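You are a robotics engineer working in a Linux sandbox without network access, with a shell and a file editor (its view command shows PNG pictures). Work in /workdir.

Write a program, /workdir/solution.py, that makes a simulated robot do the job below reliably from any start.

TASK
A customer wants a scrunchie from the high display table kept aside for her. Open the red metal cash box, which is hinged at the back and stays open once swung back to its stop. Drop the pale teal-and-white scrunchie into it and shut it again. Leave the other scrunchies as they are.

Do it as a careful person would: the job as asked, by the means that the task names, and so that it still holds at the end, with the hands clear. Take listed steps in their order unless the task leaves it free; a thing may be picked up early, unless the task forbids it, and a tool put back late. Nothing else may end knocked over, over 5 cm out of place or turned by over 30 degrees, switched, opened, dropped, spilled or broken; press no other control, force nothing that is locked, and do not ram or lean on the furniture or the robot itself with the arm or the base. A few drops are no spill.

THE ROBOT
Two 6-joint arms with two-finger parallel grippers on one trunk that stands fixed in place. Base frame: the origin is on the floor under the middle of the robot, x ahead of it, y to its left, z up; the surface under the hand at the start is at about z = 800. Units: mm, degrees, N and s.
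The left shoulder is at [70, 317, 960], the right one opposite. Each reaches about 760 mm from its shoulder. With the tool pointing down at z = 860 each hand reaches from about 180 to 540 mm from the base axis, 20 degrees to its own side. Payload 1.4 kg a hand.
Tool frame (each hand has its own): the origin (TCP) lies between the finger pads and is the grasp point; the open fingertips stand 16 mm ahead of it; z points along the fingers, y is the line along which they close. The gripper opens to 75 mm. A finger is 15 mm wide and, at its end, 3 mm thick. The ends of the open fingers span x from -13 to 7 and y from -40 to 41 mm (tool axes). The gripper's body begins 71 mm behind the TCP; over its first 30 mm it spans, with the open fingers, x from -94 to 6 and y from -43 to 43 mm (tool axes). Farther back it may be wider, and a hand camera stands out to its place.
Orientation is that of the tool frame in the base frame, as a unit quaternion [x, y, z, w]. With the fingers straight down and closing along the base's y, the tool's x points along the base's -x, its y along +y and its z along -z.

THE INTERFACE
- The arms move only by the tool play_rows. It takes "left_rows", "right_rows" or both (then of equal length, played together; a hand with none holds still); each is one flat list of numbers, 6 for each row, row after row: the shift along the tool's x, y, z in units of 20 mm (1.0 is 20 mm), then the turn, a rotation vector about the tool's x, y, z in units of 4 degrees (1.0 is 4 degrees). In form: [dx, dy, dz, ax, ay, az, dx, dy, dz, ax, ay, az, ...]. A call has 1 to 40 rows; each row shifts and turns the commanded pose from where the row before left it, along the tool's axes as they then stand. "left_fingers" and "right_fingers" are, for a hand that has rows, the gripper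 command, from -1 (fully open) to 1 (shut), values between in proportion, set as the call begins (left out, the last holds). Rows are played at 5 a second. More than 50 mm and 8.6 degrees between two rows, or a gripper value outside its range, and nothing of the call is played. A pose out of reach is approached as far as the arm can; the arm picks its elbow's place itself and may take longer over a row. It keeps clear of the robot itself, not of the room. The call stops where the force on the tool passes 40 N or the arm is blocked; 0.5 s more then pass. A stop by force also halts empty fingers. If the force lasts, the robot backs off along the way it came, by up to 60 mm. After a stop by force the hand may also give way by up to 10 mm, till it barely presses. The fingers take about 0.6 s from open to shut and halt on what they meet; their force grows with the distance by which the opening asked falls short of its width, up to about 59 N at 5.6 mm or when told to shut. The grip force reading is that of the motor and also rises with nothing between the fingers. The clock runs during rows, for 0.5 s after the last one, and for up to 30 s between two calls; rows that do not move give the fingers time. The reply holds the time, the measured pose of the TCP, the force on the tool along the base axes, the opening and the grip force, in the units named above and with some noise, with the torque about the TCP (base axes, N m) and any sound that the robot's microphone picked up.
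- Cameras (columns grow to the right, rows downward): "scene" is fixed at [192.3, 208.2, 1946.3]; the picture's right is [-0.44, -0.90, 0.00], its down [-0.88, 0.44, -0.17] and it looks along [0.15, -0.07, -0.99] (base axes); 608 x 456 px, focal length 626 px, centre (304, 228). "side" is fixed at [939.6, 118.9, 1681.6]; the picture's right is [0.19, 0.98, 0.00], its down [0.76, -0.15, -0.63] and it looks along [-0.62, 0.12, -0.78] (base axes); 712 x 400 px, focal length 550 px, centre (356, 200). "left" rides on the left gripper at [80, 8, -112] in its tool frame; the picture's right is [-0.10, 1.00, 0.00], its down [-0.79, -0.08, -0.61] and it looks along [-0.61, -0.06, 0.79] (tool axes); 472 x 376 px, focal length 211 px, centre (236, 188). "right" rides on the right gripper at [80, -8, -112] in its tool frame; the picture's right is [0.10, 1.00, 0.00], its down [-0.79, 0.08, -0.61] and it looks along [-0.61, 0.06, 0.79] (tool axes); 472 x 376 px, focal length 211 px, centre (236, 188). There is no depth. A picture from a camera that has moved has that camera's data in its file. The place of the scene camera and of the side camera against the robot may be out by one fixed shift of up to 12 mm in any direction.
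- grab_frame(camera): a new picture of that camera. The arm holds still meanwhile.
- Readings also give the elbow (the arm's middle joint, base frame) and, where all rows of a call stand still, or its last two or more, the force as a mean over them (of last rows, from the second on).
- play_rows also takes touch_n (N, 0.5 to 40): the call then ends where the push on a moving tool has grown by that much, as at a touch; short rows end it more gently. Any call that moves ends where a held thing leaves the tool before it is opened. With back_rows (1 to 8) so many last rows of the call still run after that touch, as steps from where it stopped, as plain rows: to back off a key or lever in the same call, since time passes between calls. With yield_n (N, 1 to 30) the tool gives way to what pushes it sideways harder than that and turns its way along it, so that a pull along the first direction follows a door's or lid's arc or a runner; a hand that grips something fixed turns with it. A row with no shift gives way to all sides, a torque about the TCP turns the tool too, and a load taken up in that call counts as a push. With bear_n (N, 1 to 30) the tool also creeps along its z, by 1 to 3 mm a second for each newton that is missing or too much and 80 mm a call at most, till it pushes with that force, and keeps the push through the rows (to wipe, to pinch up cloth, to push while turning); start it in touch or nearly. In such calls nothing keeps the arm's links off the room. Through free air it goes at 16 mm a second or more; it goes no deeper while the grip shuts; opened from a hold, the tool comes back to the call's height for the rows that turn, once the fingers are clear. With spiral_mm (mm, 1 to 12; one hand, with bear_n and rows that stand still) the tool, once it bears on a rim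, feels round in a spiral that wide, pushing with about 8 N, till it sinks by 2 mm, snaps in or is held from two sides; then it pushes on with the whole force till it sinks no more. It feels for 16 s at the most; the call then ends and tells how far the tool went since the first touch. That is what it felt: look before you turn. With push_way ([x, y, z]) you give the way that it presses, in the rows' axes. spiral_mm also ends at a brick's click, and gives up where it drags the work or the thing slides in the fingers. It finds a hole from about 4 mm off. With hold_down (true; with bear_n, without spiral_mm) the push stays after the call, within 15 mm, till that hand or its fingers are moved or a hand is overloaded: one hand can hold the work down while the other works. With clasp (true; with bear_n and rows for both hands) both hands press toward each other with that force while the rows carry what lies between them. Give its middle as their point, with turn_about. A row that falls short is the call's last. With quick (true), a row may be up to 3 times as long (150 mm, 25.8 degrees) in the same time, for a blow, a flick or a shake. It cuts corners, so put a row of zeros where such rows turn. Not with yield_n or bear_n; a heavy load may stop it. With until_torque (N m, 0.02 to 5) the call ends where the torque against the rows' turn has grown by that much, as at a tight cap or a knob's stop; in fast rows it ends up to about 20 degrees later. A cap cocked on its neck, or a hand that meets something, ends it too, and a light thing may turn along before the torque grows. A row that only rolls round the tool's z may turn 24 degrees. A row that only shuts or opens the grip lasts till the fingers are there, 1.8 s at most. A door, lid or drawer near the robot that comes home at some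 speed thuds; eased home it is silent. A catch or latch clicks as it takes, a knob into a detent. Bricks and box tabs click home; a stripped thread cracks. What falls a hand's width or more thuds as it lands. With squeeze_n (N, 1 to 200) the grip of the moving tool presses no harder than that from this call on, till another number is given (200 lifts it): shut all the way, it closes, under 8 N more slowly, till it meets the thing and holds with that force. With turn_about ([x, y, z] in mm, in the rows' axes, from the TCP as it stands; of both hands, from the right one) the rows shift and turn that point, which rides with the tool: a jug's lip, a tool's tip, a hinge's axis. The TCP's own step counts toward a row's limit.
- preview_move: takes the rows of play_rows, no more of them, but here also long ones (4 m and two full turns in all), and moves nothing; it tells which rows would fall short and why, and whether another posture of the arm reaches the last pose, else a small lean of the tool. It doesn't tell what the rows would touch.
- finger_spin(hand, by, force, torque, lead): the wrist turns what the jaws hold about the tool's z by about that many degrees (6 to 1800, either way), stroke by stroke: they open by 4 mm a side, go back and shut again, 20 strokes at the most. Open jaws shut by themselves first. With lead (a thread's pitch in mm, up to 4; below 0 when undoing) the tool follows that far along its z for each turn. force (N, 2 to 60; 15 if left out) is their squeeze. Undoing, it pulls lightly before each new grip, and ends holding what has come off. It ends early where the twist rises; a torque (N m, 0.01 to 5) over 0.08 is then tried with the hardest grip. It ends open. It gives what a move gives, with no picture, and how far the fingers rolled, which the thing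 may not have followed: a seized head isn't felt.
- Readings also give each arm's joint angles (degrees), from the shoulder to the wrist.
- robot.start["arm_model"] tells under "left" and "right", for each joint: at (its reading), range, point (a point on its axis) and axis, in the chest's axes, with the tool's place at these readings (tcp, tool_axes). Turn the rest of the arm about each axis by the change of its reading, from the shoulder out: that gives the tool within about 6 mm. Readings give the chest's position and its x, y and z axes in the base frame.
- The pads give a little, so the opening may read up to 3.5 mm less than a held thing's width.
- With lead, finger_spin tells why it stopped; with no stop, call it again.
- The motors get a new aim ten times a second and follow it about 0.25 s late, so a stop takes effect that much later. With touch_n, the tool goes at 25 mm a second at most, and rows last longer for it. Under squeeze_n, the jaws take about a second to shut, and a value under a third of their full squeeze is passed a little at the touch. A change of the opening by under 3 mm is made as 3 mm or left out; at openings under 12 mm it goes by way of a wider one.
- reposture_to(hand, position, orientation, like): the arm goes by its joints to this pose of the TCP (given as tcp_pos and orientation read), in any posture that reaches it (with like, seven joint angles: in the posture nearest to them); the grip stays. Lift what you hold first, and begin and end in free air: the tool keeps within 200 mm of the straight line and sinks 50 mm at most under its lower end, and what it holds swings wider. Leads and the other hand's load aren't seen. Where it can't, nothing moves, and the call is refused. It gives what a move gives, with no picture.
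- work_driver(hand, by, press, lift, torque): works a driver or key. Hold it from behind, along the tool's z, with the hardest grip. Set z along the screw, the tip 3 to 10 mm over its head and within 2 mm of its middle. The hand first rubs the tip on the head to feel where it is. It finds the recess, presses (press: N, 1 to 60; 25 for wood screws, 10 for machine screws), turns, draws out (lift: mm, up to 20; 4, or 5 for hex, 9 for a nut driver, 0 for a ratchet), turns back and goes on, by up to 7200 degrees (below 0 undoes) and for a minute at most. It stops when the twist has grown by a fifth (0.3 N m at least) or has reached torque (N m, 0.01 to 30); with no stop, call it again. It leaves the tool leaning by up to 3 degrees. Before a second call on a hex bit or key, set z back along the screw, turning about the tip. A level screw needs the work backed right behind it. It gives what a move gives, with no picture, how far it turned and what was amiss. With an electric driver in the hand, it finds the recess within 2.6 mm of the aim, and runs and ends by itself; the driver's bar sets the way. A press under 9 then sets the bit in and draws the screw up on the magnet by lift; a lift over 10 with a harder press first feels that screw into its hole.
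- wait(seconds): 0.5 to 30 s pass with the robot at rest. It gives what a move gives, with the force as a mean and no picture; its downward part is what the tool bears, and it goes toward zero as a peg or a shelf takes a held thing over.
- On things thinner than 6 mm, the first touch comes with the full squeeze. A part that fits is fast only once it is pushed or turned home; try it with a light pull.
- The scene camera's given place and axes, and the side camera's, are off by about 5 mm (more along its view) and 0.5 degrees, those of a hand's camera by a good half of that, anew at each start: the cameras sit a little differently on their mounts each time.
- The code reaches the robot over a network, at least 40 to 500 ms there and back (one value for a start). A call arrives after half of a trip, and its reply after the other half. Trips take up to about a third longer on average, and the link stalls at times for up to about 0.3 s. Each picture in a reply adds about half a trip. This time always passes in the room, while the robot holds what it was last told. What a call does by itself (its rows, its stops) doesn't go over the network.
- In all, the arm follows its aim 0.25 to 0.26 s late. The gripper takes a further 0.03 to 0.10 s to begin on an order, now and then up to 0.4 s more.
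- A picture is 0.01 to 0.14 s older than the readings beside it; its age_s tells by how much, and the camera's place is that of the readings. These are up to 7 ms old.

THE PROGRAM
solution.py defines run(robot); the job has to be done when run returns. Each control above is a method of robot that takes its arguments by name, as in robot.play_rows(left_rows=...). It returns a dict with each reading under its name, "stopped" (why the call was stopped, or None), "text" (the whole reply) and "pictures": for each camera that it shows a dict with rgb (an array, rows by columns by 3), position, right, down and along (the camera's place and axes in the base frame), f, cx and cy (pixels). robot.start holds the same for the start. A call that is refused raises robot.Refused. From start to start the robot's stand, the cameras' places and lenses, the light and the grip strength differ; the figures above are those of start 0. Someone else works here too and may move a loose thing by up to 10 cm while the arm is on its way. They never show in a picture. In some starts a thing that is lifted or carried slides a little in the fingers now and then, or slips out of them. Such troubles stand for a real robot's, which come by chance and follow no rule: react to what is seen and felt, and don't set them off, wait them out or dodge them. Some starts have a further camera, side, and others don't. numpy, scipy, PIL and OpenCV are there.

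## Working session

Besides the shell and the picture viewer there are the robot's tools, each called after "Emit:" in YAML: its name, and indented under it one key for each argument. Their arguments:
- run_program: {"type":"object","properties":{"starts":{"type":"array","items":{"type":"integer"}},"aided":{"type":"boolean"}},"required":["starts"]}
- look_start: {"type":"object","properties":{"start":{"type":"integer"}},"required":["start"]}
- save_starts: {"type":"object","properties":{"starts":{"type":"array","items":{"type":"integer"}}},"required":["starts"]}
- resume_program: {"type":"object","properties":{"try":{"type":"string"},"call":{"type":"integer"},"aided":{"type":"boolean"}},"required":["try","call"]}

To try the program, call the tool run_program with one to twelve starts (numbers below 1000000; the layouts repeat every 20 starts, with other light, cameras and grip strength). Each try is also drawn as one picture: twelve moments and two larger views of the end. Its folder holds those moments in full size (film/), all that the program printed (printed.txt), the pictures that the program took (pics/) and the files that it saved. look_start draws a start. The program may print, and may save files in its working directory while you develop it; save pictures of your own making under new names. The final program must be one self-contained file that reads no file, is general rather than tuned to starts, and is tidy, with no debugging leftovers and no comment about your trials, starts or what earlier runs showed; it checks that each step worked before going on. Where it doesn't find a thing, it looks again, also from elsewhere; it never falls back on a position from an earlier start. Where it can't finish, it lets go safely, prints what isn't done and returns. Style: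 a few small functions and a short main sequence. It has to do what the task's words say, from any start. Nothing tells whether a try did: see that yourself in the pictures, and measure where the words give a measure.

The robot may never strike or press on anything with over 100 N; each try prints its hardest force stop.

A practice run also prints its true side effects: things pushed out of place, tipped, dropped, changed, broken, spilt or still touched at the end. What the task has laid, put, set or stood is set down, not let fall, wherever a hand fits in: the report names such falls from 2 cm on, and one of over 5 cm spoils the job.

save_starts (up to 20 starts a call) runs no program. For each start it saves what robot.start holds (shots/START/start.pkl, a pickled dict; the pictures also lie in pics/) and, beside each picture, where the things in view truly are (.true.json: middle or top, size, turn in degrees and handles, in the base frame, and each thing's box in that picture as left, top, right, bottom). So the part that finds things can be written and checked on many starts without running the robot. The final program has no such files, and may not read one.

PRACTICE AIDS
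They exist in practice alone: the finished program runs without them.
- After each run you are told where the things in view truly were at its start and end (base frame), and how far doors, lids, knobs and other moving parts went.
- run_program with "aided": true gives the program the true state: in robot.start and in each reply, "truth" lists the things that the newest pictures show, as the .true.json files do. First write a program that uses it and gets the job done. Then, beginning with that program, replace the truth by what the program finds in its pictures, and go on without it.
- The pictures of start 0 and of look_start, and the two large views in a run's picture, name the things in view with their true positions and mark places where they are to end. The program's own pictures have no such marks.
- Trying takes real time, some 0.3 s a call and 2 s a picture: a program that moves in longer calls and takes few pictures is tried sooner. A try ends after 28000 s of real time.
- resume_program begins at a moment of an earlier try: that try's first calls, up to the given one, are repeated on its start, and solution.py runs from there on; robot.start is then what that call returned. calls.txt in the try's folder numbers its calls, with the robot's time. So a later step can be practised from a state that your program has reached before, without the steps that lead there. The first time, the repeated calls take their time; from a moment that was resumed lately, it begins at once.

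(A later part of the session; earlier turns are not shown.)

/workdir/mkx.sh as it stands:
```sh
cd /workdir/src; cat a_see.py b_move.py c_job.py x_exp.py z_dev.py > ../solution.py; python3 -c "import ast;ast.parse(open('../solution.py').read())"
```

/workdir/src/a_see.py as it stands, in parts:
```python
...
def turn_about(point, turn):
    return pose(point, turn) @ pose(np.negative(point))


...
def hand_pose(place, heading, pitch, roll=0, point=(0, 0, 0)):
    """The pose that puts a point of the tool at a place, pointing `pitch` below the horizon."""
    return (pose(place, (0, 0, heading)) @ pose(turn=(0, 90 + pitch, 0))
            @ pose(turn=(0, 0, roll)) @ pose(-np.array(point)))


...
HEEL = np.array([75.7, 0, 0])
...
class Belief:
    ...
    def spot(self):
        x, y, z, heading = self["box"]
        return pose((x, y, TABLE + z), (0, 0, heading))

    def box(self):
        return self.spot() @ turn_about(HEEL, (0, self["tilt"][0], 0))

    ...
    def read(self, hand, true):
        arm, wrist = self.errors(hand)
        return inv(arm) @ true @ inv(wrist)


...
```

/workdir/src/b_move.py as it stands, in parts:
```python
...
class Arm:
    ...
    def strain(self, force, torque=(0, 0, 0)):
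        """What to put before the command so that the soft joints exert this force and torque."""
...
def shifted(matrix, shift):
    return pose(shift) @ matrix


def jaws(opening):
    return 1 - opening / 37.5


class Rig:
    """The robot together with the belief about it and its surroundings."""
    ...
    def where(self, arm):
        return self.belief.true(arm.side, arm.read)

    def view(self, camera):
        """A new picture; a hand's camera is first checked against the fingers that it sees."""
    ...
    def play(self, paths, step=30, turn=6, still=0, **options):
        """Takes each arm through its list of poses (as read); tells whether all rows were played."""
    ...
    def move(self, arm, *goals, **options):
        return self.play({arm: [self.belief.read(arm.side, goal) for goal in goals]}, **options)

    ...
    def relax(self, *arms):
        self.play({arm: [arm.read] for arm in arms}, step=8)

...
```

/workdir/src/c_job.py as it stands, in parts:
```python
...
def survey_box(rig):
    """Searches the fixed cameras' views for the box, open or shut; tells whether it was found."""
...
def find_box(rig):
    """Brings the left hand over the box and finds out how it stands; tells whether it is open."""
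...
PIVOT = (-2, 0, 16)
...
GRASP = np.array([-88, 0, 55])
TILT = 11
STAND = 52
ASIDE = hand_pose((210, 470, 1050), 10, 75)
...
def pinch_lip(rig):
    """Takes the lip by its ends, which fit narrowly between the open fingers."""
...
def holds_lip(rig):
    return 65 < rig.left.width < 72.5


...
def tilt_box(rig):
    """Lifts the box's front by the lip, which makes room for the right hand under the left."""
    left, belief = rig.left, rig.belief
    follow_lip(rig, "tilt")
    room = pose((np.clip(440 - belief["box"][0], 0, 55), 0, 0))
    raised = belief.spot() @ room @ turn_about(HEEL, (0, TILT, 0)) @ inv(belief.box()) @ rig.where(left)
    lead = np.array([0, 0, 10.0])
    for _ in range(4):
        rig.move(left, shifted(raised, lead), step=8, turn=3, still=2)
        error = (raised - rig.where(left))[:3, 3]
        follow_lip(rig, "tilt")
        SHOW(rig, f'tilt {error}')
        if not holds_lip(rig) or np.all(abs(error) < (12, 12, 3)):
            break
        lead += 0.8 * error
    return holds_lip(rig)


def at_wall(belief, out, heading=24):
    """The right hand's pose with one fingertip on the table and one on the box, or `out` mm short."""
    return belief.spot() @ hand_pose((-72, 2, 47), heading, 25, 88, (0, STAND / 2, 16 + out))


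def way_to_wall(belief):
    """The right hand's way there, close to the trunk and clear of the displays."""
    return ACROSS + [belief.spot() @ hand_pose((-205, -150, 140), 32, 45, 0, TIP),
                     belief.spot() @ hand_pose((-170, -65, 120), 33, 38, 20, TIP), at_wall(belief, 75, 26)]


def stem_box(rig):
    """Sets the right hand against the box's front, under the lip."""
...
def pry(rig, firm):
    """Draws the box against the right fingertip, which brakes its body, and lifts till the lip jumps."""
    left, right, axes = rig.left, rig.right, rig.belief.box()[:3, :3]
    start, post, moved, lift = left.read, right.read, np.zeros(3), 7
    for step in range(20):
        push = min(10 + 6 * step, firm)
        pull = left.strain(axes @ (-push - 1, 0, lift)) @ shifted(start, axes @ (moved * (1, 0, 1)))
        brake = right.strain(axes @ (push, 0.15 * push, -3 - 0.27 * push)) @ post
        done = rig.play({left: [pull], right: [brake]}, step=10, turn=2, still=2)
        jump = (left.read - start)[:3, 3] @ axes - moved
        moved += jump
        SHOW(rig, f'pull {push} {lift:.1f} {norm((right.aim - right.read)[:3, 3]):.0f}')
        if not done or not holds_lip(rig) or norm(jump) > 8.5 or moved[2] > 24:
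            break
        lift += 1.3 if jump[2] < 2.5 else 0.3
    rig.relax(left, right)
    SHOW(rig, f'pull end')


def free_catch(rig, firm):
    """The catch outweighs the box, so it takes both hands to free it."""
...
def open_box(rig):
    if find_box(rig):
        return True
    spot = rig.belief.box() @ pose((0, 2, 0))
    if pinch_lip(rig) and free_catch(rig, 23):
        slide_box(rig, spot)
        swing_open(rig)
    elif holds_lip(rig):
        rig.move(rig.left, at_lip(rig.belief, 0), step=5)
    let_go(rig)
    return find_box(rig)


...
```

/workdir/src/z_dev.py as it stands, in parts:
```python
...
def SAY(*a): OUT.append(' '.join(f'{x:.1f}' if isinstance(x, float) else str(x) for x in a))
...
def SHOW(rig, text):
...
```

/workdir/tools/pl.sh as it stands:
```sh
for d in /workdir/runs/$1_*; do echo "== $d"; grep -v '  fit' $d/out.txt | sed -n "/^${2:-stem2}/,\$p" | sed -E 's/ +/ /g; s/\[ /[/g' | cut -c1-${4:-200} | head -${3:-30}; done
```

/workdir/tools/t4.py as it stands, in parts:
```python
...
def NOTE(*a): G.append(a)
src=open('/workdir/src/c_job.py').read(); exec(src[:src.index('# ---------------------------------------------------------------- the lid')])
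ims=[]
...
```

Emit:
run_program:
  starts: [0,5,7]
  aided: true

```text
start 0: the program ran to its end; ended at 176 s after 102 calls; force stops 0; side effects: none; picture: runs/047_start0/film.png
truly, at the start (base frame, mm): scrunchie middle [426.0, 403.0, 971.0], turned -10.0 degrees; cash box middle [386.0, 172.0, 826.0], turned -79.0 degrees; zip pouch middle [432.0, -236.0, 857.0], turned 100.0 degrees; shoe riser middle [444.0, -478.0, 828.0], turned 100.0 degrees; sneaker middle [445.0, -483.0, 904.0], turned 94.0 degrees; scrunchie middle [387.0, 432.0, 943.0], turned -110.0 degrees; scrunchie middle [418.0, 531.0, 943.0], turned -160.0 degrees; quilted handbag middle [414.0, -46.0, 880.0], turned 100.0 degrees; woven shoulder bag middle [365.0, -59.0, 1072.0], turned 100.0 degrees; pedestal tray middle [451.0, 463.0, 873.0], turned 100.0 degrees; scrunchie middle [456.0, 492.0, 971.0], turned -60.0 degrees; visor middle [618.0, -192.0, 836.0], turned 96.0 degrees; sneaker middle [585.0, -471.0, 848.0], turned 92.0 degrees; sweater on a hanger middle [85.0, 871.0, 941.0], turned 86.0 degrees; sweater on a hanger middle [40.0, 875.0, 941.0], turned 86.0 degrees; scrunchie middle [488.0, 398.0, 943.0], turned 100.0 degrees
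truly, at the end (base frame, mm): scrunchie middle [385.0, 180.0, 817.0], turned -21.0 degrees; cash box middle [388.0, 172.0, 827.0], turned -80.0 degrees; cash box lid middle [386.0, 171.0, 876.0], turned to -0.0 degrees (shut 0.0, open 105.0); woven shoulder bag middle [365.0, -59.0, 1072.0], turned 100.0 degrees; quilted handbag middle [415.0, -48.0, 880.0], turned 99.0 degrees; zip pouch middle [432.0, -236.0, 857.0], turned 100.0 degrees; scrunchie middle [387.0, 433.0, 943.0], turned -110.0 degrees; scrunchie middle [489.0, 398.0, 943.0], turned 101.0 degrees; sneaker middle [445.0, -483.0, 904.0], turned 94.0 degrees; shoe riser middle [444.0, -478.0, 828.0], turned 100.0 degrees; pedestal tray middle [451.0, 463.0, 873.0], turned 100.0 degrees; trucker cap middle [414.0, -24.0, 1292.0], turned 110.0 degrees; scrunchie middle [456.0, 493.0, 971.0], turned -60.0 degrees; scrunchie middle [418.0, 531.0, 943.0], turned -160.0 degrees; scrunchie middle [514.0, 495.0, 943.0], turned 150.0 degrees; sunglasses middle [563.0, 419.0, 826.0], turned 82.0 degrees
truly, parts that move: cash box lid turns from 0 (shut) to 105 (open) degrees: -0 at the start, -0 to 105 on the way, -0 at the end

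start 5: the program ran to its end; ended at 164 s after 101 calls; force stops 1, the hardest at 40 N; side effects: none; picture: runs/047_start5/film.png
truly, at the start (base frame, mm): scrunchie middle [461.0, 438.0, 971.0], turned -10.0 degrees; cash box middle [422.0, 208.0, 826.0], turned -79.0 degrees; zip pouch middle [467.0, -201.0, 857.0], turned 100.0 degrees; shoe riser middle [479.0, -443.0, 828.0], turned 100.0 degrees; sneaker middle [480.0, -448.0, 904.0], turned 94.0 degrees; scrunchie middle [423.0, 467.0, 943.0], turned -110.0 degrees; scrunchie middle [454.0, 566.0, 943.0], turned -160.0 degrees; quilted handbag middle [449.0, -10.0, 880.0], turned 100.0 degrees; woven shoulder bag middle [401.0, -24.0, 1072.0], turned 100.0 degrees; pedestal tray middle [486.0, 498.0, 873.0], turned 100.0 degrees; scrunchie middle [491.0, 528.0, 971.0], turned -60.0 degrees; sneaker middle [620.0, -436.0, 848.0], turned 92.0 degrees; visor middle [654.0, -157.0, 836.0], turned 96.0 degrees; sweater on a hanger middle [121.0, 907.0, 941.0], turned 86.0 degrees; scrunchie middle [523.0, 434.0, 943.0], turned 100.0 degrees; sweater on a hanger middle [75.0, 910.0, 941.0], turned 86.0 degrees
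truly, at the end (base frame, mm): scrunchie middle [418.0, 206.0, 817.0], turned -14.0 degrees; cash box middle [420.0, 208.0, 827.0], turned -76.0 degrees; cash box lid middle [418.0, 208.0, 876.0], turned to -0.0 degrees (shut 0.0, open 105.0); woven shoulder bag middle [401.0, -24.0, 1072.0], turned 100.0 degrees; quilted handbag middle [450.0, -12.0, 880.0], turned 100.0 degrees; scrunchie middle [422.0, 468.0, 943.0], turned -110.0 degrees; zip pouch middle [467.0, -201.0, 857.0], turned 100.0 degrees; scrunchie middle [525.0, 434.0, 943.0], turned 100.0 degrees; sneaker middle [480.0, -448.0, 904.0], turned 94.0 degrees; shoe riser middle [479.0, -443.0, 828.0], turned 100.0 degrees; trucker cap middle [450.0, 12.0, 1292.0], turned 110.0 degrees; pedestal tray middle [486.0, 498.0, 873.0], turned 100.0 degrees; scrunchie middle [492.0, 531.0, 971.0], turned -60.0 degrees; scrunchie middle [454.0, 566.0, 943.0], turned -160.0 degrees; scrunchie middle [550.0, 530.0, 943.0], turned 150.0 degrees; sunglasses middle [598.0, 454.0, 826.0], turned 82.0 degrees
truly, parts that move: cash box lid turns from 0 (shut) to 105 (open) degrees: -0 at the start, -0 to 105 on the way, -0 at the end

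start 7: the program ran to its end; ended at 166 s after 97 calls; force stops 0; side effects: none; picture: runs/047_start7/film.png
truly, at the start (base frame, mm): scrunchie middle [497.0, 473.0, 971.0], turned -10.0 degrees; cash box middle [457.0, 243.0, 826.0], turned -79.0 degrees; shoe riser middle [515.0, -407.0, 828.0], turned 100.0 degrees; sneaker middle [516.0, -412.0, 904.0], turned 94.0 degrees; zip pouch middle [503.0, -165.0, 857.0], turned 100.0 degrees; sneaker middle [656.0, -400.0, 848.0], turned 92.0 degrees; scrunchie middle [458.0, 502.0, 943.0], turned -110.0 degrees; scrunchie middle [489.0, 601.0, 943.0], turned -160.0 degrees; sweater on a hanger middle [156.0, 942.0, 941.0], turned 86.0 degrees; sweater on a hanger middle [111.0, 945.0, 941.0], turned 86.0 degrees; quilted handbag middle [484.0, 25.0, 880.0], turned 100.0 degrees; visor middle [689.0, -121.0, 836.0], turned 96.0 degrees; pedestal tray middle [521.0, 534.0, 873.0], turned 100.0 degrees; woven shoulder bag middle [436.0, 11.0, 1072.0], turned 100.0 degrees; scrunchie middle [526.0, 563.0, 971.0], turned -60.0 degrees; sweater on a hanger middle [65.0, 949.0, 941.0], turned 86.0 degrees
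truly, at the end (base frame, mm): scrunchie middle [456.0, 254.0, 817.0], turned -17.0 degrees; cash box middle [457.0, 242.0, 827.0], turned -79.0 degrees; cash box lid middle [455.0, 242.0, 876.0], turned to -0.0 degrees (shut 0.0, open 105.0); woven shoulder bag middle [436.0, 11.0, 1072.0], turned 100.0 degrees; quilted handbag middle [484.0, 25.0, 880.0], turned 100.0 degrees; scrunchie middle [458.0, 503.0, 943.0], turned -110.0 degrees; scrunchie middle [559.0, 469.0, 943.0], turned 101.0 degrees; zip pouch middle [503.0, -165.0, 857.0], turned 100.0 degrees; sneaker middle [516.0, -412.0, 904.0], turned 94.0 degrees; pedestal tray middle [521.0, 534.0, 873.0], turned 100.0 degrees; trucker cap middle [485.0, 47.0, 1292.0], turned 110.0 degrees; shoe riser middle [515.0, -407.0, 828.0], turned 100.0 degrees; scrunchie middle [526.0, 563.0, 971.0], turned -60.0 degrees; scrunchie middle [489.0, 601.0, 943.0], turned -160.0 degrees; scrunchie middle [585.0, 565.0, 943.0], turned 150.0 degrees; sunglasses middle [633.0, 490.0, 826.0], turned 82.0 degrees
truly, parts that move: cash box lid turns from 0 (shut) to 105 (open) degrees: -0 at the start, -0 to 105 on the way, -0 at the end
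```

```bash
cd /workdir; sh tools/pl.sh 047 pinch 60 170 | sed -E 's/ w[0-9.]+//g' | grep -v '^servo'
```

```text
== /workdir/runs/047_start0
pinch 69.6 [-85.3 0.1 57.3]
tilt [26.7 4.2 3.6] l [-92.3 0. 52.5] F[-6. 3.5 -6.6] box [26.9 -1.7 15.6] -1.0 8 lid 0.0
tilt [8.1 1.8 1.9] l [-92.3 0. 52.5] F[-6.6 2.1 -6.4] box [44.6 -2.4 19. ] -2.0 8 lid 0.0
stem0 l [-92.3 0. 52.5] F[-5.5 2.2 -4.7] h0p60 r [-143. -27.4 45.5] F[0.3 0.3 -0.5] h25p16 box [44.6 -2.4 19. ] -2.0 8 lid 0.0
stem1 l [-92.2 -0.1 52.7] F[-5.3 2. -5.1] h0p60 r [-97.4 -10.7 24.6] F[-4. -2.9 2.8] h22p16 box [44.4 -1.9 20. ] -2.0 8 lid 0.0
stem2 l [-91.1 0.1 53.2] F[-4.5 2. -5.2] h0p59 r [-82.7 6.7 24.4] F[-6.7 -4.6 5.1] h23p15 box [46.4 -2.2 20.3] -2.0 8 lid 0.0
stem3 l [-89.7 0.4 53.6] F[-4.2 1.4 -4.8] h0p59 r [-80.7 6.1 23.4] F[-9.9 -1.3 6.6] h24p15 box [47.5 -1.4 20.5] -2.0 9 lid 0.0
pull 10 7.0 55 l [-95. -1.3 52.6] F[10.1 -2. -6.1] h-0p60 r [-80.6 6. 23. ] F[-10.3 -3. 5.4] h23p15 box [47.5 -1.4 20.5] -2.0 9 lid 0.1
pull 16 8.3 74 l [-97.3 -1.2 52.4] F[21.9 -2.6 -6.3] h-1p60 r [-80. 5.5 22.4] F[-14.1 -1.5 5.3] h23p15 box [46.5 -1.2 20.4] -2.0 9 lid 0.1
pull 22 9.6 93 l [-99. -1.3 53.7] F[26.2 -2.1 -7.3] h-1p60 r [-79.1 4.6 21.2] F[-19.5 -3.1 6.4] h23p15 box [46.3 -1.2 21.4] -1.0 9 lid 0.1
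pull 23 10.9 95 l [-99.8 -2.2 56. ] F[27.2 0. -8.3] h-1p60 r [-78.9 4.6 21.1] F[-21. -3.4 7. ] h23p15 box [45.7 -2.2 24.3] -1.0 9 lid 0.1
pull 23 12.2 95 l [-99.7 -2.4 58.2] F[24.9 0.7 -9.7] h-2p59 r [-78.8 4.5 21.2] F[-20. -2.3 6.4] h23p15 box [45.3 -2.2 26.3] -1.0 9 lid 0.1
pull 23 13.5 95 l [-99.8 -2.7 61.1] F[23.4 0.3 -10.8] h-1p59 r [-78.8 4.5 21.2] F[-20.6 -2.6 6.6] h23p15 box [44.8 -2.2 29.2] -1.0 9 lid 0.1
pull 23 13.8 95 l [-100.4 -3. 63.7] F[22.7 1.3 -11.2] h-1p59 r [-78.8 4.5 21.2] F[-20.7 -2.9 7.2] h23p15 box [44.3 -2.2 32.2] -1.0 9 lid 0.1
pull 23 14.1 95 l [-100.9 -2.9 67.5] F[23.7 0.3 -10.1] h-2p59 r [-78.8 4.5 21.2] F[-20.2 -2.4 6.4] h23p15 box [43.6 -2.2 36.1] -1.0 9 lid 0.1
pull 23 14.4 95 l [-101.3 -3. 71.8] F[22.7 0.7 -10.6] h-2p59 r [-78.8 4.5 21.2] F[-20.2 -3. 6.7] h23p15 box [42.8 -3.2 40. ] -1.0 9 lid 0.2
pull 23 14.7 95 l [-102.5 -2.7 75.6] F[22.3 0.3 -11.1] h-2p59 r [-78.8 4.5 21.2] F[-20.4 -2.5 6.7] h23p15 box [42. -2.2 45. ] -1.0 8 lid 0.2
pull 23 15.0 79 l [-136.2 -0.1 81.7] F[15.8 -0.7 -5.5] h-2p65 r [-62.5 -10.4 24.5] F[-17. -2. 6.8] h19p15 box [29.9 -2. 26.6] -2.0 16 lid 21.0
pull end l [-111.8 -0.9 86.1] F[5.2 -0.1 -2.7] h-0p59 r [-74.6 2.2 26.5] F[-2.9 2. -1.7] h22p15 box [32.4 -1.9 6.7] -2.0 0 lid 20.1
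pull back l [-114.3 -0.9 85.4] F[4.6 -1. -1.9] h-1p60 r [-108.2 -12.1 33.6] F[2.3 2.5 -2.2] h22p15 box [29.5 -1.4 6.2] -2.0 0 lid 19.9
foot 0.93100077 [21.3]
slide [-18.9 4.6] [-19. 8.6] l [-80.7 -0. 115.8] F[3.6 -1. -1.6] box [23.1 -1.3 1. ] -2.0 0 lid 19.3
slide [-3.7 4.5] [-3.7 6.6] l [-81.4 -0. 114.1] F[6. -1.8 -3.4] box [8.7 -2.5 1. ] -1.0 0 lid 18.7
slide [1.7 3. ] [1.6 4.7] l [-80.9 -0. 115.4] F[6.7 -3.4 -2.9] box [3.9 -0.7 1. ] -1.0 0 lid 19.1
 ! 51 left hand would fall short: row 1 (row 1: joint 4 at its end (1 is at the shoulder); short by 39.0 m
 ! 52 left hand would fall short: row 1 (row 1: joint 4 at its end (1 is at the shoulder); short by 15.0 m
 ! 54 left hand would fall short: row 1 (row 1: joint 4 at its end (1 is at the shoulder); short by 67.0 m
 ! 55 left hand would fall short: row 1 (row 1: joint 4 at its end (1 is at the shoulder); short by 43.0 m
 ! 56 left hand would fall short: row 1 (row 1: joint 4 at its end (1 is at the shoulder); short by 14.0 m
swing 70 64 l [125.3 4.5 222.2] F[-4.7 3.1 -0.8] box [2. -0.3 1. ] -1.0 0 lid 101.8
open True
 ! 68 left hand would fall short: row 1 (row 1: joint 4 at its end (1 is at the shoulder); short by 13.0 m
pitch 73
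down [-1.5 -33.7 -15.6] [1. -0.4 0.3]
grip 21.1
lift 16.1
laid l [-0.3 -21.2 19.4] F[-1.3 -1.4 8.3] box [2. -0.3 1. ] -1.0 0 lid 105.0
in box [9.3 9.5 17.5]
stow True
top 70
caged l [137.6 53.9 182.6] F[-0.6 0.6 1.5] box [2. -0.3 1. ] -1.0 0 lid 105.0
tipped l [49.3 53.9 180.6] F[4.3 -1.1 2.1] box [2. -0.3 1. ] -1.0 0 lid 75.6
low l [-52.1 56.2 85.2] F[1.1 -0.5 -0.7] box [2. -0.3 1. ] -1.0 0 lid 7.7
down l [-55. 56.5 71.3] F[-2. -0.7 4.9] box [2. -0.3 1. ] -1.0 0 lid 2.3
 ! 97 heard: click
out l [-78.2 56.4 89. ] F[0.2 1.2 -2.9] box [2. -0.3 1. ] -1.0 0 lid -0.0
shut True
end l [-79.7 3.6 189.1] F[-2.1 3.4 -2.5] box [2. -0.3 1. ] -1.0 0 lid -0.0
== /workdir/runs/047_start5
pinch 69.7 [-87.4 0.7 55.9]
tilt [17.9 0.8 2.7] l [-92.2 0. 52.3] F[-5.8 2.5 -6.9] box [3. 1. 13.7] -1.0 9 lid 0.1
tilt [15.4 -0.5 2.4] l [-92.3 0. 52.5] F[-7.4 4. -6.2] box [4.9 0.7 14. ] -1.0 9 lid 0.1
tilt [2.1 1.2 1.8] l [-92.3 0. 52.5] F[-7.3 3.9 -6.5] box [17.2 -3.4 16.2] -1.0 9 lid 0.1
stem0 l [-92.3 0. 52.5] F[-5.5 2.2 -6.8] h2p60 r [-143.9 -27. 45.1] F[0.5 -0.7 -0.7] h25p16 box [17.1 -3.5 16.2] -1.0 9 lid 0.1
stem1 l [-92. 0. 53.2] F[-5.8 2.7 -5.5] h2p60 r [-98.2 -6.6 27.1] F[-3.3 -2.4 2.6] h22p15 box [17.2 -3.4 16.2] -1.0 9 lid 0.1
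stem2 l [-91.9 0.1 53.2] F[-5.6 2.3 -5.9] h2p60 r [-77.6 4.4 22.4] F[-2.8 -1. 1.3] h23p15 box [17.2 -3.4 16.2] -1.0 9 lid 0.0
stem3 l [-91.8 0. 53.3] F[-4.8 2.1 -5.7] h2p60 r [-73.4 0.6 20.6] F[-6.6 -1.5 5.4] h22p15 box [17.2 -3.4 16.2] -1.0 9 lid 0.1
pull 10 7.0 56 l [-99.4 -1.4 51.6] F[11.7 -2.3 -4.8] h1p62 r [-69.7 -2.3 20.3] F[-9.5 -2.5 5.3] h22p15 box [15. -4. 15.9] -1.0 9 lid 0.1
pull 16 8.3 74 l [-102. -1.8 51.1] F[21.6 -2.6 -5.8] h1p62 r [-68.8 -2.9 20. ] F[-13.9 -1.7 6.8] h21p15 box [14.2 -2.9 15.7] -1.0 9 lid 0.1
pull 22 9.6 93 l [-104.1 -2.2 52.7] F[26.7 -2.7 -7.1] h0p61 r [-67.8 -3.8 19.5] F[-18.8 -2.6 7.3] h21p14 box [13.1 -2.7 16.5] 0.0 10 lid 0.1
pull 23 10.9 96 l [-104.4 -2.9 55. ] F[25.9 -1.1 -7.9] h0p61 r [-67.6 -3.7 19.4] F[-21. -4. 8.3] h21p14 box [12.9 -1.7 18.5] 1.0 10 lid 0.1
pull 23 12.2 96 l [-103.8 -2.4 55.9] F[24.8 -0.3 -10. ] h1p60 r [-67.6 -3.6 19.4] F[-20.7 -3.9 8.1] h21p14 box [13.1 -0.7 18.6] 1.0 11 lid 0.1
pull 23 13.5 96 l [-103.4 -2.4 57.9] F[22.3 0.4 -10.7] h0p60 r [-67.6 -3.6 19.6] F[-20.9 -3.6 8.4] h21p14 box [12.9 -0.7 19.5] 1.0 11 lid 0.1
pull 23 14.8 96 l [-103.3 -2.7 60.7] F[21.4 1.5 -11.7] h0p60 r [-67.5 -3.6 19.6] F[-20.6 -3.7 7.9] h21p14 box [12.6 -0.7 21.5] 1.0 12 lid 0.2
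pull 23 15.1 96 l [-103.3 -2.5 62.7] F[20.8 0.1 -12.3] h0p60 r [-67.5 -3.6 19.6] F[-20.7 -3.7 8.1] h21p14 box [12.2 -0.7 23.5] 0.0 12 lid 0.2
pull 23 16.4 96 l [-103.4 -3.1 65.4] F[22.2 -0.1 -12.8] h0p60 r [-67.5 -3.6 19.6] F[-21. -3.8 8.1] h21p14 box [12.5 -1.9 26.6] 1.0 12 lid 0.2
pull 23 16.7 96 l [-103.6 -2.9 69. ] F[21.3 -0.9 -12.4] h0p60 r [-67.5 -3.6 19.6] F[-20.4 -4. 8.4] h21p14 box [12. -1.9 29.5] 1.0 11 lid 0.2
pull 23 17.0 96 l [-105.1 -2.5 72.8] F[21.3 -0.1 -12. ] h0p60 r [-67.5 -3.6 19.6] F[-20.4 -3.6 7.9] h21p14 box [10.9 -1.9 35.4] 0.0 10 lid 0.2
pull 23 17.3 84 l [-140.1 -0.3 82.3] F[13.7 -0.8 -3.6] h-1p66 r [-55.2 -15.6 22.2] F[-18.1 -3. 7.9] h18p14 box [-3.5 -1. 18.7] 0.0 14 lid 22.0
pull end l [-116. -1.6 85.5] F[6.4 0.6 -2.2] h-0p61 r [-63.2 -6.1 24.3] F[-1.9 0.8 0.5] h21p15 box [1.1 1.8 1.2] 2.0 0 lid 20.8
pull back l [-116.5 -1.8 85.3] F[4.9 1.4 -2.4] h-0p61 r [-97.1 -18.7 30.8] F[5.6 3.1 -4.2] h21p15 box [1.1 1.8 1.2] 2.0 0 lid 20.8
foot 0.93748343 [21.8]
slide [11.8 3.3] [11.8 3.1] l [-80.1 -0. 117.3] F[4.2 0.1 -3.5] box [-0.8 1.2 1. ] 2.0 0 lid 20.7
 ! 49 left hand would fall short: row 1 (row 1: joint 4 at its end (1 is at the shoulder); short by 52.0 m
 ! 50 left hand would fall short: row 1 (row 1: joint 4 at its end (1 is at the shoulder); short by 29.0 m
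 ! 52 left hand would fall short: row 1 (row 1: joint 4 at its end (1 is at the shoulder); short by 84.0 m
 ! 53 left hand would fall short: row 1 (row 1: joint 4 at its end (1 is at the shoulder); short by 62.0 m
 ! 54 left hand would fall short: row 1 (row 1: joint 4 at its end (1 is at the shoulder); short by 37.0 m
 ! 55 left hand would fall short: row 1 (row 1: joint 4 at its end (1 is at the shoulder); short by 5.0 mm
 ! 57 stopped in row 40 (left hand): the held thing left the tool; the commanded pose is now the measured 
swing 70 58 l [116.6 1.4 214.5] F[-5.6 3.4 -4.5] box [-2. 0.4 1. ] 3.0 0 lid 105.0
open True
 ! 66 left hand would fall short: row 1, 2, 3 (row 1: joint 4 at its end (1 is at the shoulder); short by 
 ! 67 left hand would fall short: row 1, 2 (row 1: joint 4 at its end (1 is at the shoulder); short by 31.
pitch 68
down [-0.5 -32.8 -6.4] [0.1 0. 3. ]
grip 19.9
lift 14.1
laid l [4.3 -34.1 35.7] F[-5.2 -1.8 14.9] box [-1.9 0.5 1. ] 3.0 0 lid 105.0
 ! 85 stopped in row 1 (left hand): the force on the tool passed its limit at 40 N (the readings are from 
in box [9.9 -2.1 20.7]
stow True
top 70
caged l [139.7 55.4 180.4] F[0.1 -1.3 0.3] box [-1.7 1.4 1. ] 3.0 0 lid 105.0
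tipped l [50.9 54.5 184.6] F[3.4 -1.5 1.9] box [-1.7 1.4 1. ] 3.0 0 lid 76.7
low l [-51.1 56. 87.8] F[-0.1 1. 0.7] box [-1.7 1.4 1. ] 3.0 0 lid 8.7
down l [-53.4 57. 73.5] F[-1.8 1.7 4.5] box [-1.7 1.4 1. ] 3.0 0 lid 3.7
 ! 96 heard: click
out l [-75.2 54.6 93.2] F[1.5 -0.7 -1.5] box [-1.9 0.5 1. ] 3.0 0 lid -0.0
shut True
end l [-77.4 1.1 189.6] F[-0.7 0.8 -1.1] box [-1.9 0.5 1. ] 3.0 0 lid -0.0
== /workdir/runs/047_start7
pinch 69.6 [-86.3 0.7 57.1]
tilt [7.7 -1. 2.2] l [-92.1 0. 52.1] F[-1.8 1.4 -8. ] box [-2.9 1.2 11.7] 0.0 9 lid 0.1
stem0 l [-92.1 0. 52.1] F[-0.2 0.6 -7.6] h1p55 r [-141.1 -28.4 43.2] F[-1.2 -0.5 3.9] h24p16 box [-3.8 1.4 11.5] 0.0 9 lid 0.1
stem1 l [-91.8 -0. 52.3] F[0.4 0.6 -7.1] h1p55 r [-99.2 -7.6 29.6] F[-3.3 -4.1 2. ] h23p14 box [-3.9 1.4 11.5] 0.0 9 lid 0.1
stem2 l [-91.8 -0.1 52.3] F[-0.5 -0.1 -6.4] h1p55 r [-81.4 5.2 22.3] F[-4.9 -5.2 2.4] h23p14 box [-4.8 1.5 11.3] 0.0 9 lid 0.1
stem3 l [-91.6 -0.1 52.5] F[0.5 0.7 -5.5] h1p55 r [-79.7 4.3 20.2] F[-11. -5. 6.2] h23p15 box [-5. 1.5 12.3] 0.0 9 lid 0.1
pull 10 7.0 67 l [-95.6 -1.6 51.1] F[8.6 -1.6 -6.1] h0p56 r [-79.5 4. 19.6] F[-10.9 -2.3 5.5] h23p15 box [-5. 1.5 12.3] 0.0 9 lid 0.1
pull 16 8.3 90 l [-97.8 -2.1 50.2] F[19.1 -2.5 -6.3] h-0p56 r [-78.6 2.8 18.5] F[-14.7 -0.9 7.7] h23p15 box [-4.8 1.5 11.3] -1.0 9 lid 0.1
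pull 22 9.6 113 l [-99.4 -2.3 51.1] F[22.9 -0.9 -8. ] h-0p56 r [-77.7 1.5 17.7] F[-20.5 -3. 8.9] h22p15 box [-5. 1.5 12.3] 0.0 9 lid 0.2
pull 23 10.9 116 l [-99.3 -3. 52.4] F[25.5 -0.9 -9.1] h-1p55 r [-77.7 1.4 17.3] F[-21.5 -3.6 9.5] h22p15 box [-6.1 1.7 13.1] 0.0 10 lid 0.2
pull 23 12.2 116 l [-98.9 -3.1 54.4] F[23.2 0. -10.3] h-1p55 r [-77.6 1.5 17.5] F[-21.2 -3.4 9.1] h22p15 box [-6.5 0.7 14.1] 0.0 11 lid 0.2
pull 23 13.5 116 l [-98.4 -3.2 56.5] F[21.3 -0.3 -10.9] h-1p55 r [-77.5 1.5 17.6] F[-21. -3.5 9.3] h22p15 box [-5.7 0.6 15.2] 0.0 11 lid 0.2
pull 23 14.8 116 l [-97.7 -3.5 59.3] F[23.6 -1.1 -11.2] h-1p54 r [-77.5 1.5 17.6] F[-22.1 -3.8 9.4] h22p15 box [-5.9 0.6 16.2] 0.0 12 lid 0.2
pull 23 15.1 116 l [-97.6 -3.6 63.1] F[20.2 0.2 -12. ] h-1p54 r [-77.6 1.6 17.5] F[-22.8 -5.9 9.5] h22p15 box [-6.6 -0.4 19.1] 0.0 12 lid 0.2
pull 23 15.4 116 l [-97.9 -5.1 72.6] F[20.7 -0.6 -8.2] h-2p54 r [-77.5 1.3 17.2] F[-20.8 -2.8 9. ] h22p15 box [0.8 -0.2 1.2] 0.0 0 lid 15.8
pull end l [-92.4 -3.8 76.4] F[0.1 1.1 -1.2] h-1p53 r [-82.1 6.8 22.9] F[-3.7 -1.6 -0. ] h24p14 box [0.8 -0.2 1.2] 0.0 0 lid 16.6
pull back l [-92.5 -3.9 76.2] F[0.3 -0.4 -1. ] h-1p53 r [-115.7 -9.2 24.8] F[3.4 3.6 -2.5] h23p15 box [0.8 -0.2 1.2] 0.0 0 lid 16.5
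foot 0.93049145 [17.4]
slide [2.4 0.7] [2.4 1.9] l [-84.3 -0. 104.2] F[-0.7 0.2 -0.2] box [1. -0.2 1. ] 0.0 0 lid 16.4
 ! 42 left hand would fall short: row 1 (row 1: joint 4 at its end (1 is at the shoulder); short by 52.0 m
 ! 43 left hand would fall short: row 1 (row 1: joint 4 at its end (1 is at the shoulder); short by 35.0 m
 ! 44 left hand would fall short: row 1 (row 1: joint 4 at its end (1 is at the shoulder); short by 14.0 m
 ! 46 left hand would fall short: row 1 (row 1: joint 4 at its end (1 is at the shoulder); short by 83.0 m
 ! 47 left hand would fall short: row 1 (row 1: joint 4 at its end (1 is at the shoulder); short by 66.0 m
 ! 48 left hand would fall short: row 1 (row 1: joint 4 at its end (1 is at the shoulder); short by 48.0 m
 ! 49 left hand would fall short: row 1 (row 1: joint 4 at its end (1 is at the shoulder); short by 29.0 m
 ! 50 left hand would fall short: row 1 (row 1: the arm can't take that pose from this posture; short by 5
swing 64 52 l [131.7 2.8 222.2] F[5.5 -1.6 6.4] box [1. -0.2 1. ] 0.0 0 lid 105.0
open True
 ! 62 left hand would fall short: row 1, 2, 3 (row 1: joint 4 at its end (1 is at the shoulder); short by 
 ! 63 left hand would fall short: row 1, 2 (row 1: joint 4 at its end (1 is at the shoulder); short by 32.
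pitch 68
down [-1.2 -28.6 -16.6] [5.2 2.8 1.9]
grip 23.3
lift 16.3
laid l [0.6 -19.1 10.7] F[0.2 -0.6 1.9] box [1. -0.2 1. ] 0.0 0 lid 105.0
in box [2.8 11.6 17.2]
stow True
top 70
caged l [138.8 54.4 169.4] F[7.2 -1.9 1.6] box [1. -0.2 1. ] 0.0 0 lid 105.0
tipped l [48.4 56.2 180.5] F[6.3 -1.6 2.9] box [1. -0.2 1. ] 0.0 0 lid 72.3
low l [-53.4 58.2 85.1] F[-0.4 0.7 0. ] box [1. -0.2 1. ] 0.0 0 lid 5.6
down l [-52.2 58.5 77.8] F[-3.8 0.3 6.6] box [1. -0.2 1. ] 0.0 0 lid 3.6
 ! 92 heard: click
out l [-74.6 53.2 93.9] F[3.5 -1.4 0.6] box [-0.2 -1. 1. ] 0.0 0 lid -0.0
shut True
end l [-76.8 1.4 188.5] F[4.7 -2.2 2.5] box [-0.2 -1. 1. ] 0.0 0 lid -0.0
```

```bash
cd /workdir; cat > src/x_exp.py <<'EOF'


def pry(rig, firm):
    left, right, axes = rig.left, rig.right, rig.belief.box()[:3, :3]
    start, post, moved, lift = left.read, right.read, np.zeros(3), 7
    for step in range(60):
        push = min(10 + 6 * step, firm)
        pull = left.strain(axes @ (-push - 1, 0, lift)) @ shifted(start, axes @ (moved * (1, 0, 1)))
        brake = right.strain(axes @ (push, 0.15 * push, -3 - 0.27 * push)) @ post
        done = rig.play({left: [pull], right: [brake]}, step=10, turn=2, still=2)
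        jump = (left.read - start)[:3, 3] @ axes - moved
        moved += jump
        SHOW(rig, f'pull {push} {lift:.1f} {norm((right.aim - right.read)[:3, 3]):.0f}')
        if moved[2] > 14: rig.view('right')
        if not done or not holds_lip(rig) or norm(jump) > 8.5 or moved[2] > 34:
            break
        lift += (1.3 if jump[2] < 2.5 else 0.3) if moved[2] < 7 else 0.4 if jump[2] < 0.9 else -0.4 * jump[2] + 0.3
    rig.relax(left, right)
    SHOW(rig, f'pull end')


def run(robot):
    rig = Rig(robot)
    rig.belief["box"], rig.belief["scrunchie"] = (400, 150, 0, 0), (400, 300, 930)
    survey_box(rig)
    rig.view("right")
    rig.move(rig.left, ASIDE)
    find_box(rig)
    if pinch_lip(rig) and tilt_box(rig):
        rig.move(rig.right, *way_to_wall(rig.belief), right_fingers=jaws(STAND))
        if stem_box(rig): pry(rig, 23)
EOF
sh mkx.sh
```

```text
(no output)
```

Emit:
run_program:
  starts: [5]
  aided: true

```text
start 5: the program ran to its end; ended at 69 s after 48 calls; force stops 1, the hardest at 40 N; side effects: float box lid was changed; float box lid is still touched; picture: runs/048_start5/film.png
truly, at the start (base frame, mm): scrunchie middle [461.0, 438.0, 971.0], turned -10.0 degrees; cash box middle [422.0, 208.0, 826.0], turned -79.0 degrees; zip pouch middle [467.0, -201.0, 857.0], turned 100.0 degrees; shoe riser middle [479.0, -443.0, 828.0], turned 100.0 degrees; sneaker middle [480.0, -448.0, 904.0], turned 94.0 degrees; scrunchie middle [423.0, 467.0, 943.0], turned -110.0 degrees; scrunchie middle [454.0, 566.0, 943.0], turned -160.0 degrees; quilted handbag middle [449.0, -10.0, 880.0], turned 100.0 degrees; woven shoulder bag middle [401.0, -24.0, 1072.0], turned 100.0 degrees; pedestal tray middle [486.0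, 498.0, 873.0], turned 100.0 degrees; scrunchie middle [491.0, 528.0, 971.0], turned -60.0 degrees; sneaker middle [620.0, -436.0, 848.0], turned 92.0 degrees; visor middle [654.0, -157.0, 836.0], turned 96.0 degrees; sweater on a hanger middle [121.0, 907.0, 941.0], turned 86.0 degrees; scrunchie middle [523.0, 434.0, 943.0], turned 100.0 degrees; sweater on a hanger middle [75.0, 910.0, 941.0], turned 86.0 degrees
truly, at the end (base frame, mm): scrunchie middle [461.0, 438.0, 971.0], turned -10.0 degrees; cash box middle [434.0, 208.0, 827.0], turned -79.0 degrees; cash box lid middle [444.0, 210.0, 904.0], turned to 19.1 degrees (shut 0.0, open 105.0); quilted handbag middle [450.0, -12.0, 880.0], turned 100.0 degrees; woven shoulder bag middle [401.0, -24.0, 1072.0], turned 100.0 degrees; scrunchie middle [423.0, 467.0, 943.0], turned -110.0 degrees; scrunchie middle [523.0, 434.0, 943.0], turned 100.0 degrees; pedestal tray middle [486.0, 498.0, 873.0], turned 100.0 degrees; scrunchie middle [491.0, 528.0, 971.0], turned -60.0 degrees; scrunchie middle [454.0, 566.0, 943.0], turned -160.0 degrees; scrunchie middle [550.0, 530.0, 943.0], turned 150.0 degrees; sunglasses middle [598.0, 454.0, 826.0], turned 82.0 degrees; zip pouch middle [467.0, -201.0, 857.0], turned 100.0 degrees; trucker cap middle [450.0, 12.0, 1292.0], turned 110.0 degrees
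truly, parts that move: cash box lid turns from 0 (shut) to 105 (open) degrees: -0 at the start, -0 to 19.2 on the way, 19.1 at the end
```

```bash
cd /workdir; sh tools/pl.sh 048 'pull 23' 60 170 | sed -E 's/ w[0-9.]+//g; s/ h-?[0-9]+p/ p/g' | tail -32; ls runs/048_start5/pics | tail -8
```

```text
== /workdir/runs/048_start5
pull 23 10.9 97 l [-101.6 -3. 54.8] F[26.1 -1.2 -8.4] p61 r [-69.8 -2.2 20.1] F[-20.3 -3.2 7.8] p14 box [14.9 -3. 17.8] 0.0 10 lid 0.1
pull 23 12.2 97 l [-101.6 -3.4 56.8] F[24.9 0.2 -9.6] p60 r [-69.7 -2.3 20.1] F[-20. -3.4 8. ] p14 box [14.7 -3. 18.8] 0.0 10 lid 0.1
pull 23 13.5 97 l [-101.3 -3.5 58.3] F[21.4 0.5 -11.4] p60 r [-69.7 -2.4 20.2] F[-19.3 -2.2 7. ] p14 box [15.4 -3.2 21. ] 0.0 10 lid 0.1
pull 23 14.8 97 l [-101.5 -3.5 61.5] F[22.1 0.2 -12.2] p60 r [-69.6 -2.3 20.3] F[-19.7 -2.9 7. ] p14 box [15. -3.2 22.9] 0.0 11 lid 0.2
pull 23 13.8 97 l [-101.7 -3.7 63.5] F[22.8 1. -11.7] p60 r [-69.6 -2.3 20.3] F[-19.7 -2.6 7.2] p14 box [14.7 -3.2 24.9] 0.0 11 lid 0.2
pull 23 13.3 97 l [-101.9 -3.5 66.4] F[22.4 -0.4 -11.4] p60 r [-69.6 -2.3 20.3] F[-19.6 -2.6 7. ] p14 box [14. -3.2 28.8] 0.0 11 lid 0.2
pull 23 12.5 97 l [-102.4 -3.4 67.7] F[21.9 0.6 -11.6] p60 r [-69.7 -2.2 20.2] F[-20.4 -3.7 8.1] p14 box [13.8 -3.2 29.8] 0.0 11 lid 0.2
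pull 23 12.3 97 l [-103.1 -3.3 67.6] F[22.2 0.4 -11.2] p60 r [-69.7 -2.2 20.2] F[-20. -3.4 8. ] p14 box [13.6 -3.2 30.8] 0.0 10 lid 0.2
pull 23 12.7 97 l [-103.2 -3.5 68.5] F[23.6 -0.3 -10.3] p60 r [-69.7 -2.2 20.1] F[-20.3 -3.4 7.8] p15 box [13.5 -3.2 31.8] -1.0 10 lid 0.2
pull 23 13.1 97 l [-103.3 -3.5 69.9] F[23.4 -1.4 -9.7] p60 r [-69.7 -2.2 20.1] F[-20.3 -3.6 7.6] p15 box [13.1 -3.2 33.8] -1.0 9 lid 0.2
pull 23 12.8 97 l [-105.1 -2.6 70.6] F[23. -0.7 -10.9] p60 r [-69.7 -2.2 20. ] F[-19.9 -3. 7.6] p15 box [12.9 -2.2 35.8] -1.0 8 lid 0.2
pull 23 13.2 97 l [-107.2 -1.7 72.7] F[23.1 -0.3 -10.4] p61 r [-69.7 -2.2 20. ] F[-19.9 -3.1 7.9] p15 box [12.2 -1.2 40.7] -1.0 6 lid 0.2
 ! 46 stopped in row 3 (right hand): the force on the tool passed its limit at 40 N (the readings are from
pull 23 12.7 0 l [-102. -3. 83.3] F[19.8 0. -6.8] p58 r [-57.2 -13.8 26.8] F[-19.6 -4.3 7.3] p14 box [12.5 -2.2 3.2] 0.0 0 lid 19.2
pull end l [-102.9 -3.2 83.1] F[2.8 0.2 -2.5] p58 r [-66.6 -2. 30.6] F[-0.5 -0.4 0.5] p13 box [11.5 -2. 3. ] 0.0 0 lid 19.1
050_right.json
050_right.png
053_right.json
053_right.png
055_right.json
055_right.png
057_right.json
057_right.png
```

```bash
cd /workdir; python3 -c "
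import cv2,numpy as np,glob
f=sorted(glob.glob('runs/048_start5/pics/*_right.png'))[-6:]
print(f)
ims=[cv2.resize(cv2.imread(x)[90:290,120:360],None,fx=2,fy=2,interpolation=cv2.INTER_CUBIC) for x in f]
ims=[(255*(i/255.)**.6).astype(np.uint8) for i in ims]
cv2.imwrite('view/a.png',np.vstack([np.hstack(ims[:3]),np.hstack(ims[3:])]))"
```

```text
['runs/048_start5/pics/046_right.png', 'runs/048_start5/pics/048_right.png', 'runs/048_start5/pics/050_right.png', 'runs/048_start5/pics/053_right.png', 'runs/048_start5/pics/055_right.png', 'runs/048_start5/pics/057_right.png']
```

View /workdir/view/a.png

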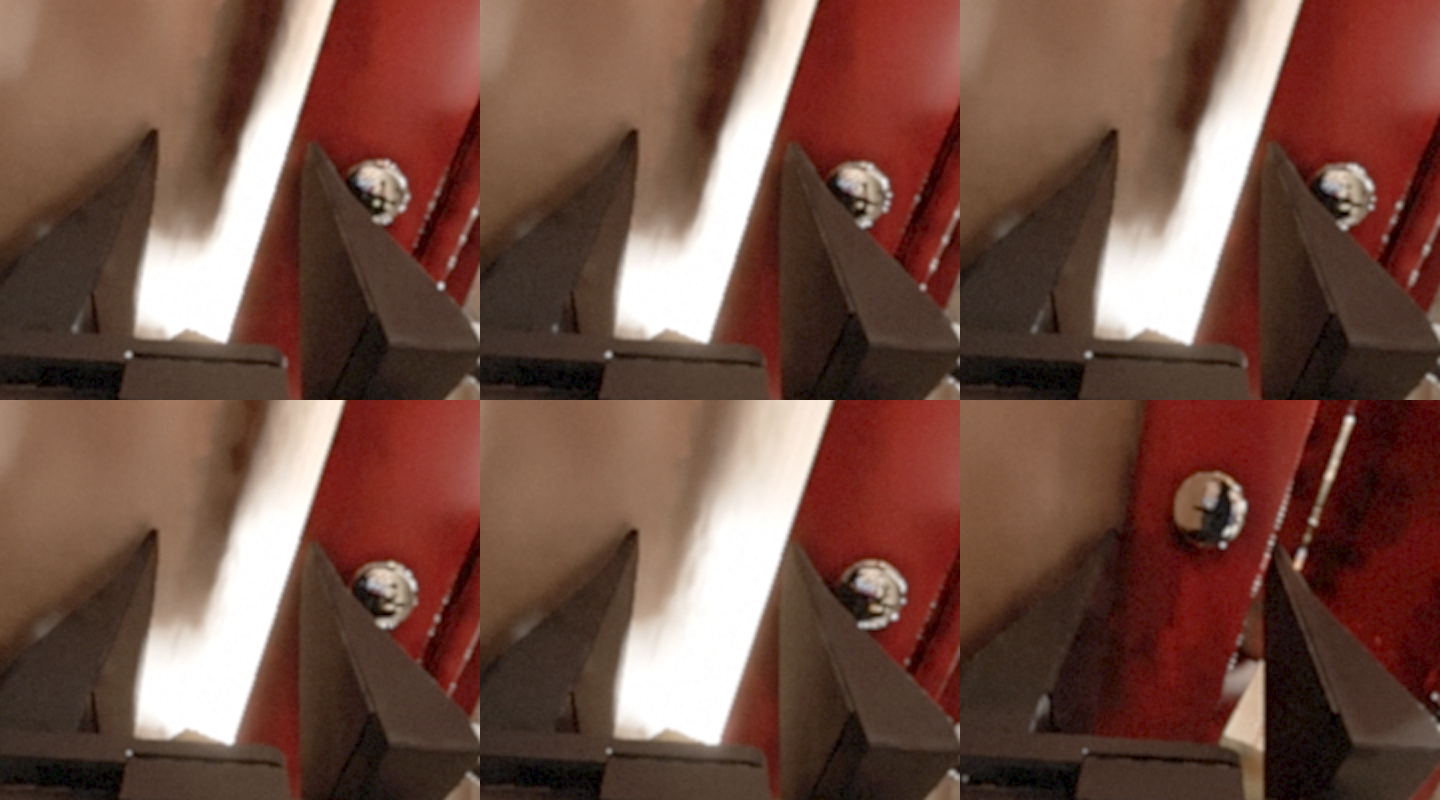

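```bash
cd /workdir; cp src/c_job.py src/c_job_v7.py; python3 - <<'EOF'
p='src/c_job.py'; s=open(p).read()
s=s.replace("raised = belief.spot() @ room @ turn_about(HEEL, (0, TILT, 0)) @ inv(belief.box()) @ rig.where(left)",
 "raised = belief.spot() @ room @ turn_about(HEEL, (0, TILT, 0)) @ hand_pose(GRASP, 0, 60, point=PIVOT)")
s=s.replace("STAND = 52","STAND = 46").replace("hand_pose((-72, 2, 47), heading","hand_pose((-73, 2, 42), heading")
s=s.replace("push = min(10 + 6 * step, firm)","push = min(10 + 5 * step, 17 + step, firm)")
s=s.replace("(push, 0.15 * push, -3 - 0.27 * push)","(push, 0.2 * push, -3 - 0.17 * push)")
s=s.replace("left.strain(axes @ (-push - 1, 0, lift)) @","left.strain(axes @ (-push - 1, -0.1 * push, lift), axes @ (0, 0.02 * push, 0)) @")
s=s.replace("lift += 1.3 if jump[2] < 2.5 else 0.3","lift += 1.1 if jump[2] < 1.5 else 0")
s=s.replace("free_catch(rig, 23)","free_catch(rig, 28)")
open(p,'w').write(s)
EOF
cat > src/x_exp.py <<'EOF'


def run(robot):
    rig = Rig(robot)
    rig.belief["box"], rig.belief["scrunchie"] = (400, 150, 0, 0), (400, 300, 930)
    survey_box(rig)
    rig.view("right")
    rig.move(rig.left, ASIDE)
    find_box(rig)
    SAY('free', pinch_lip(rig) and free_catch(rig, 28))
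EOF
sh mkx.sh
```

```text
(no output)
```

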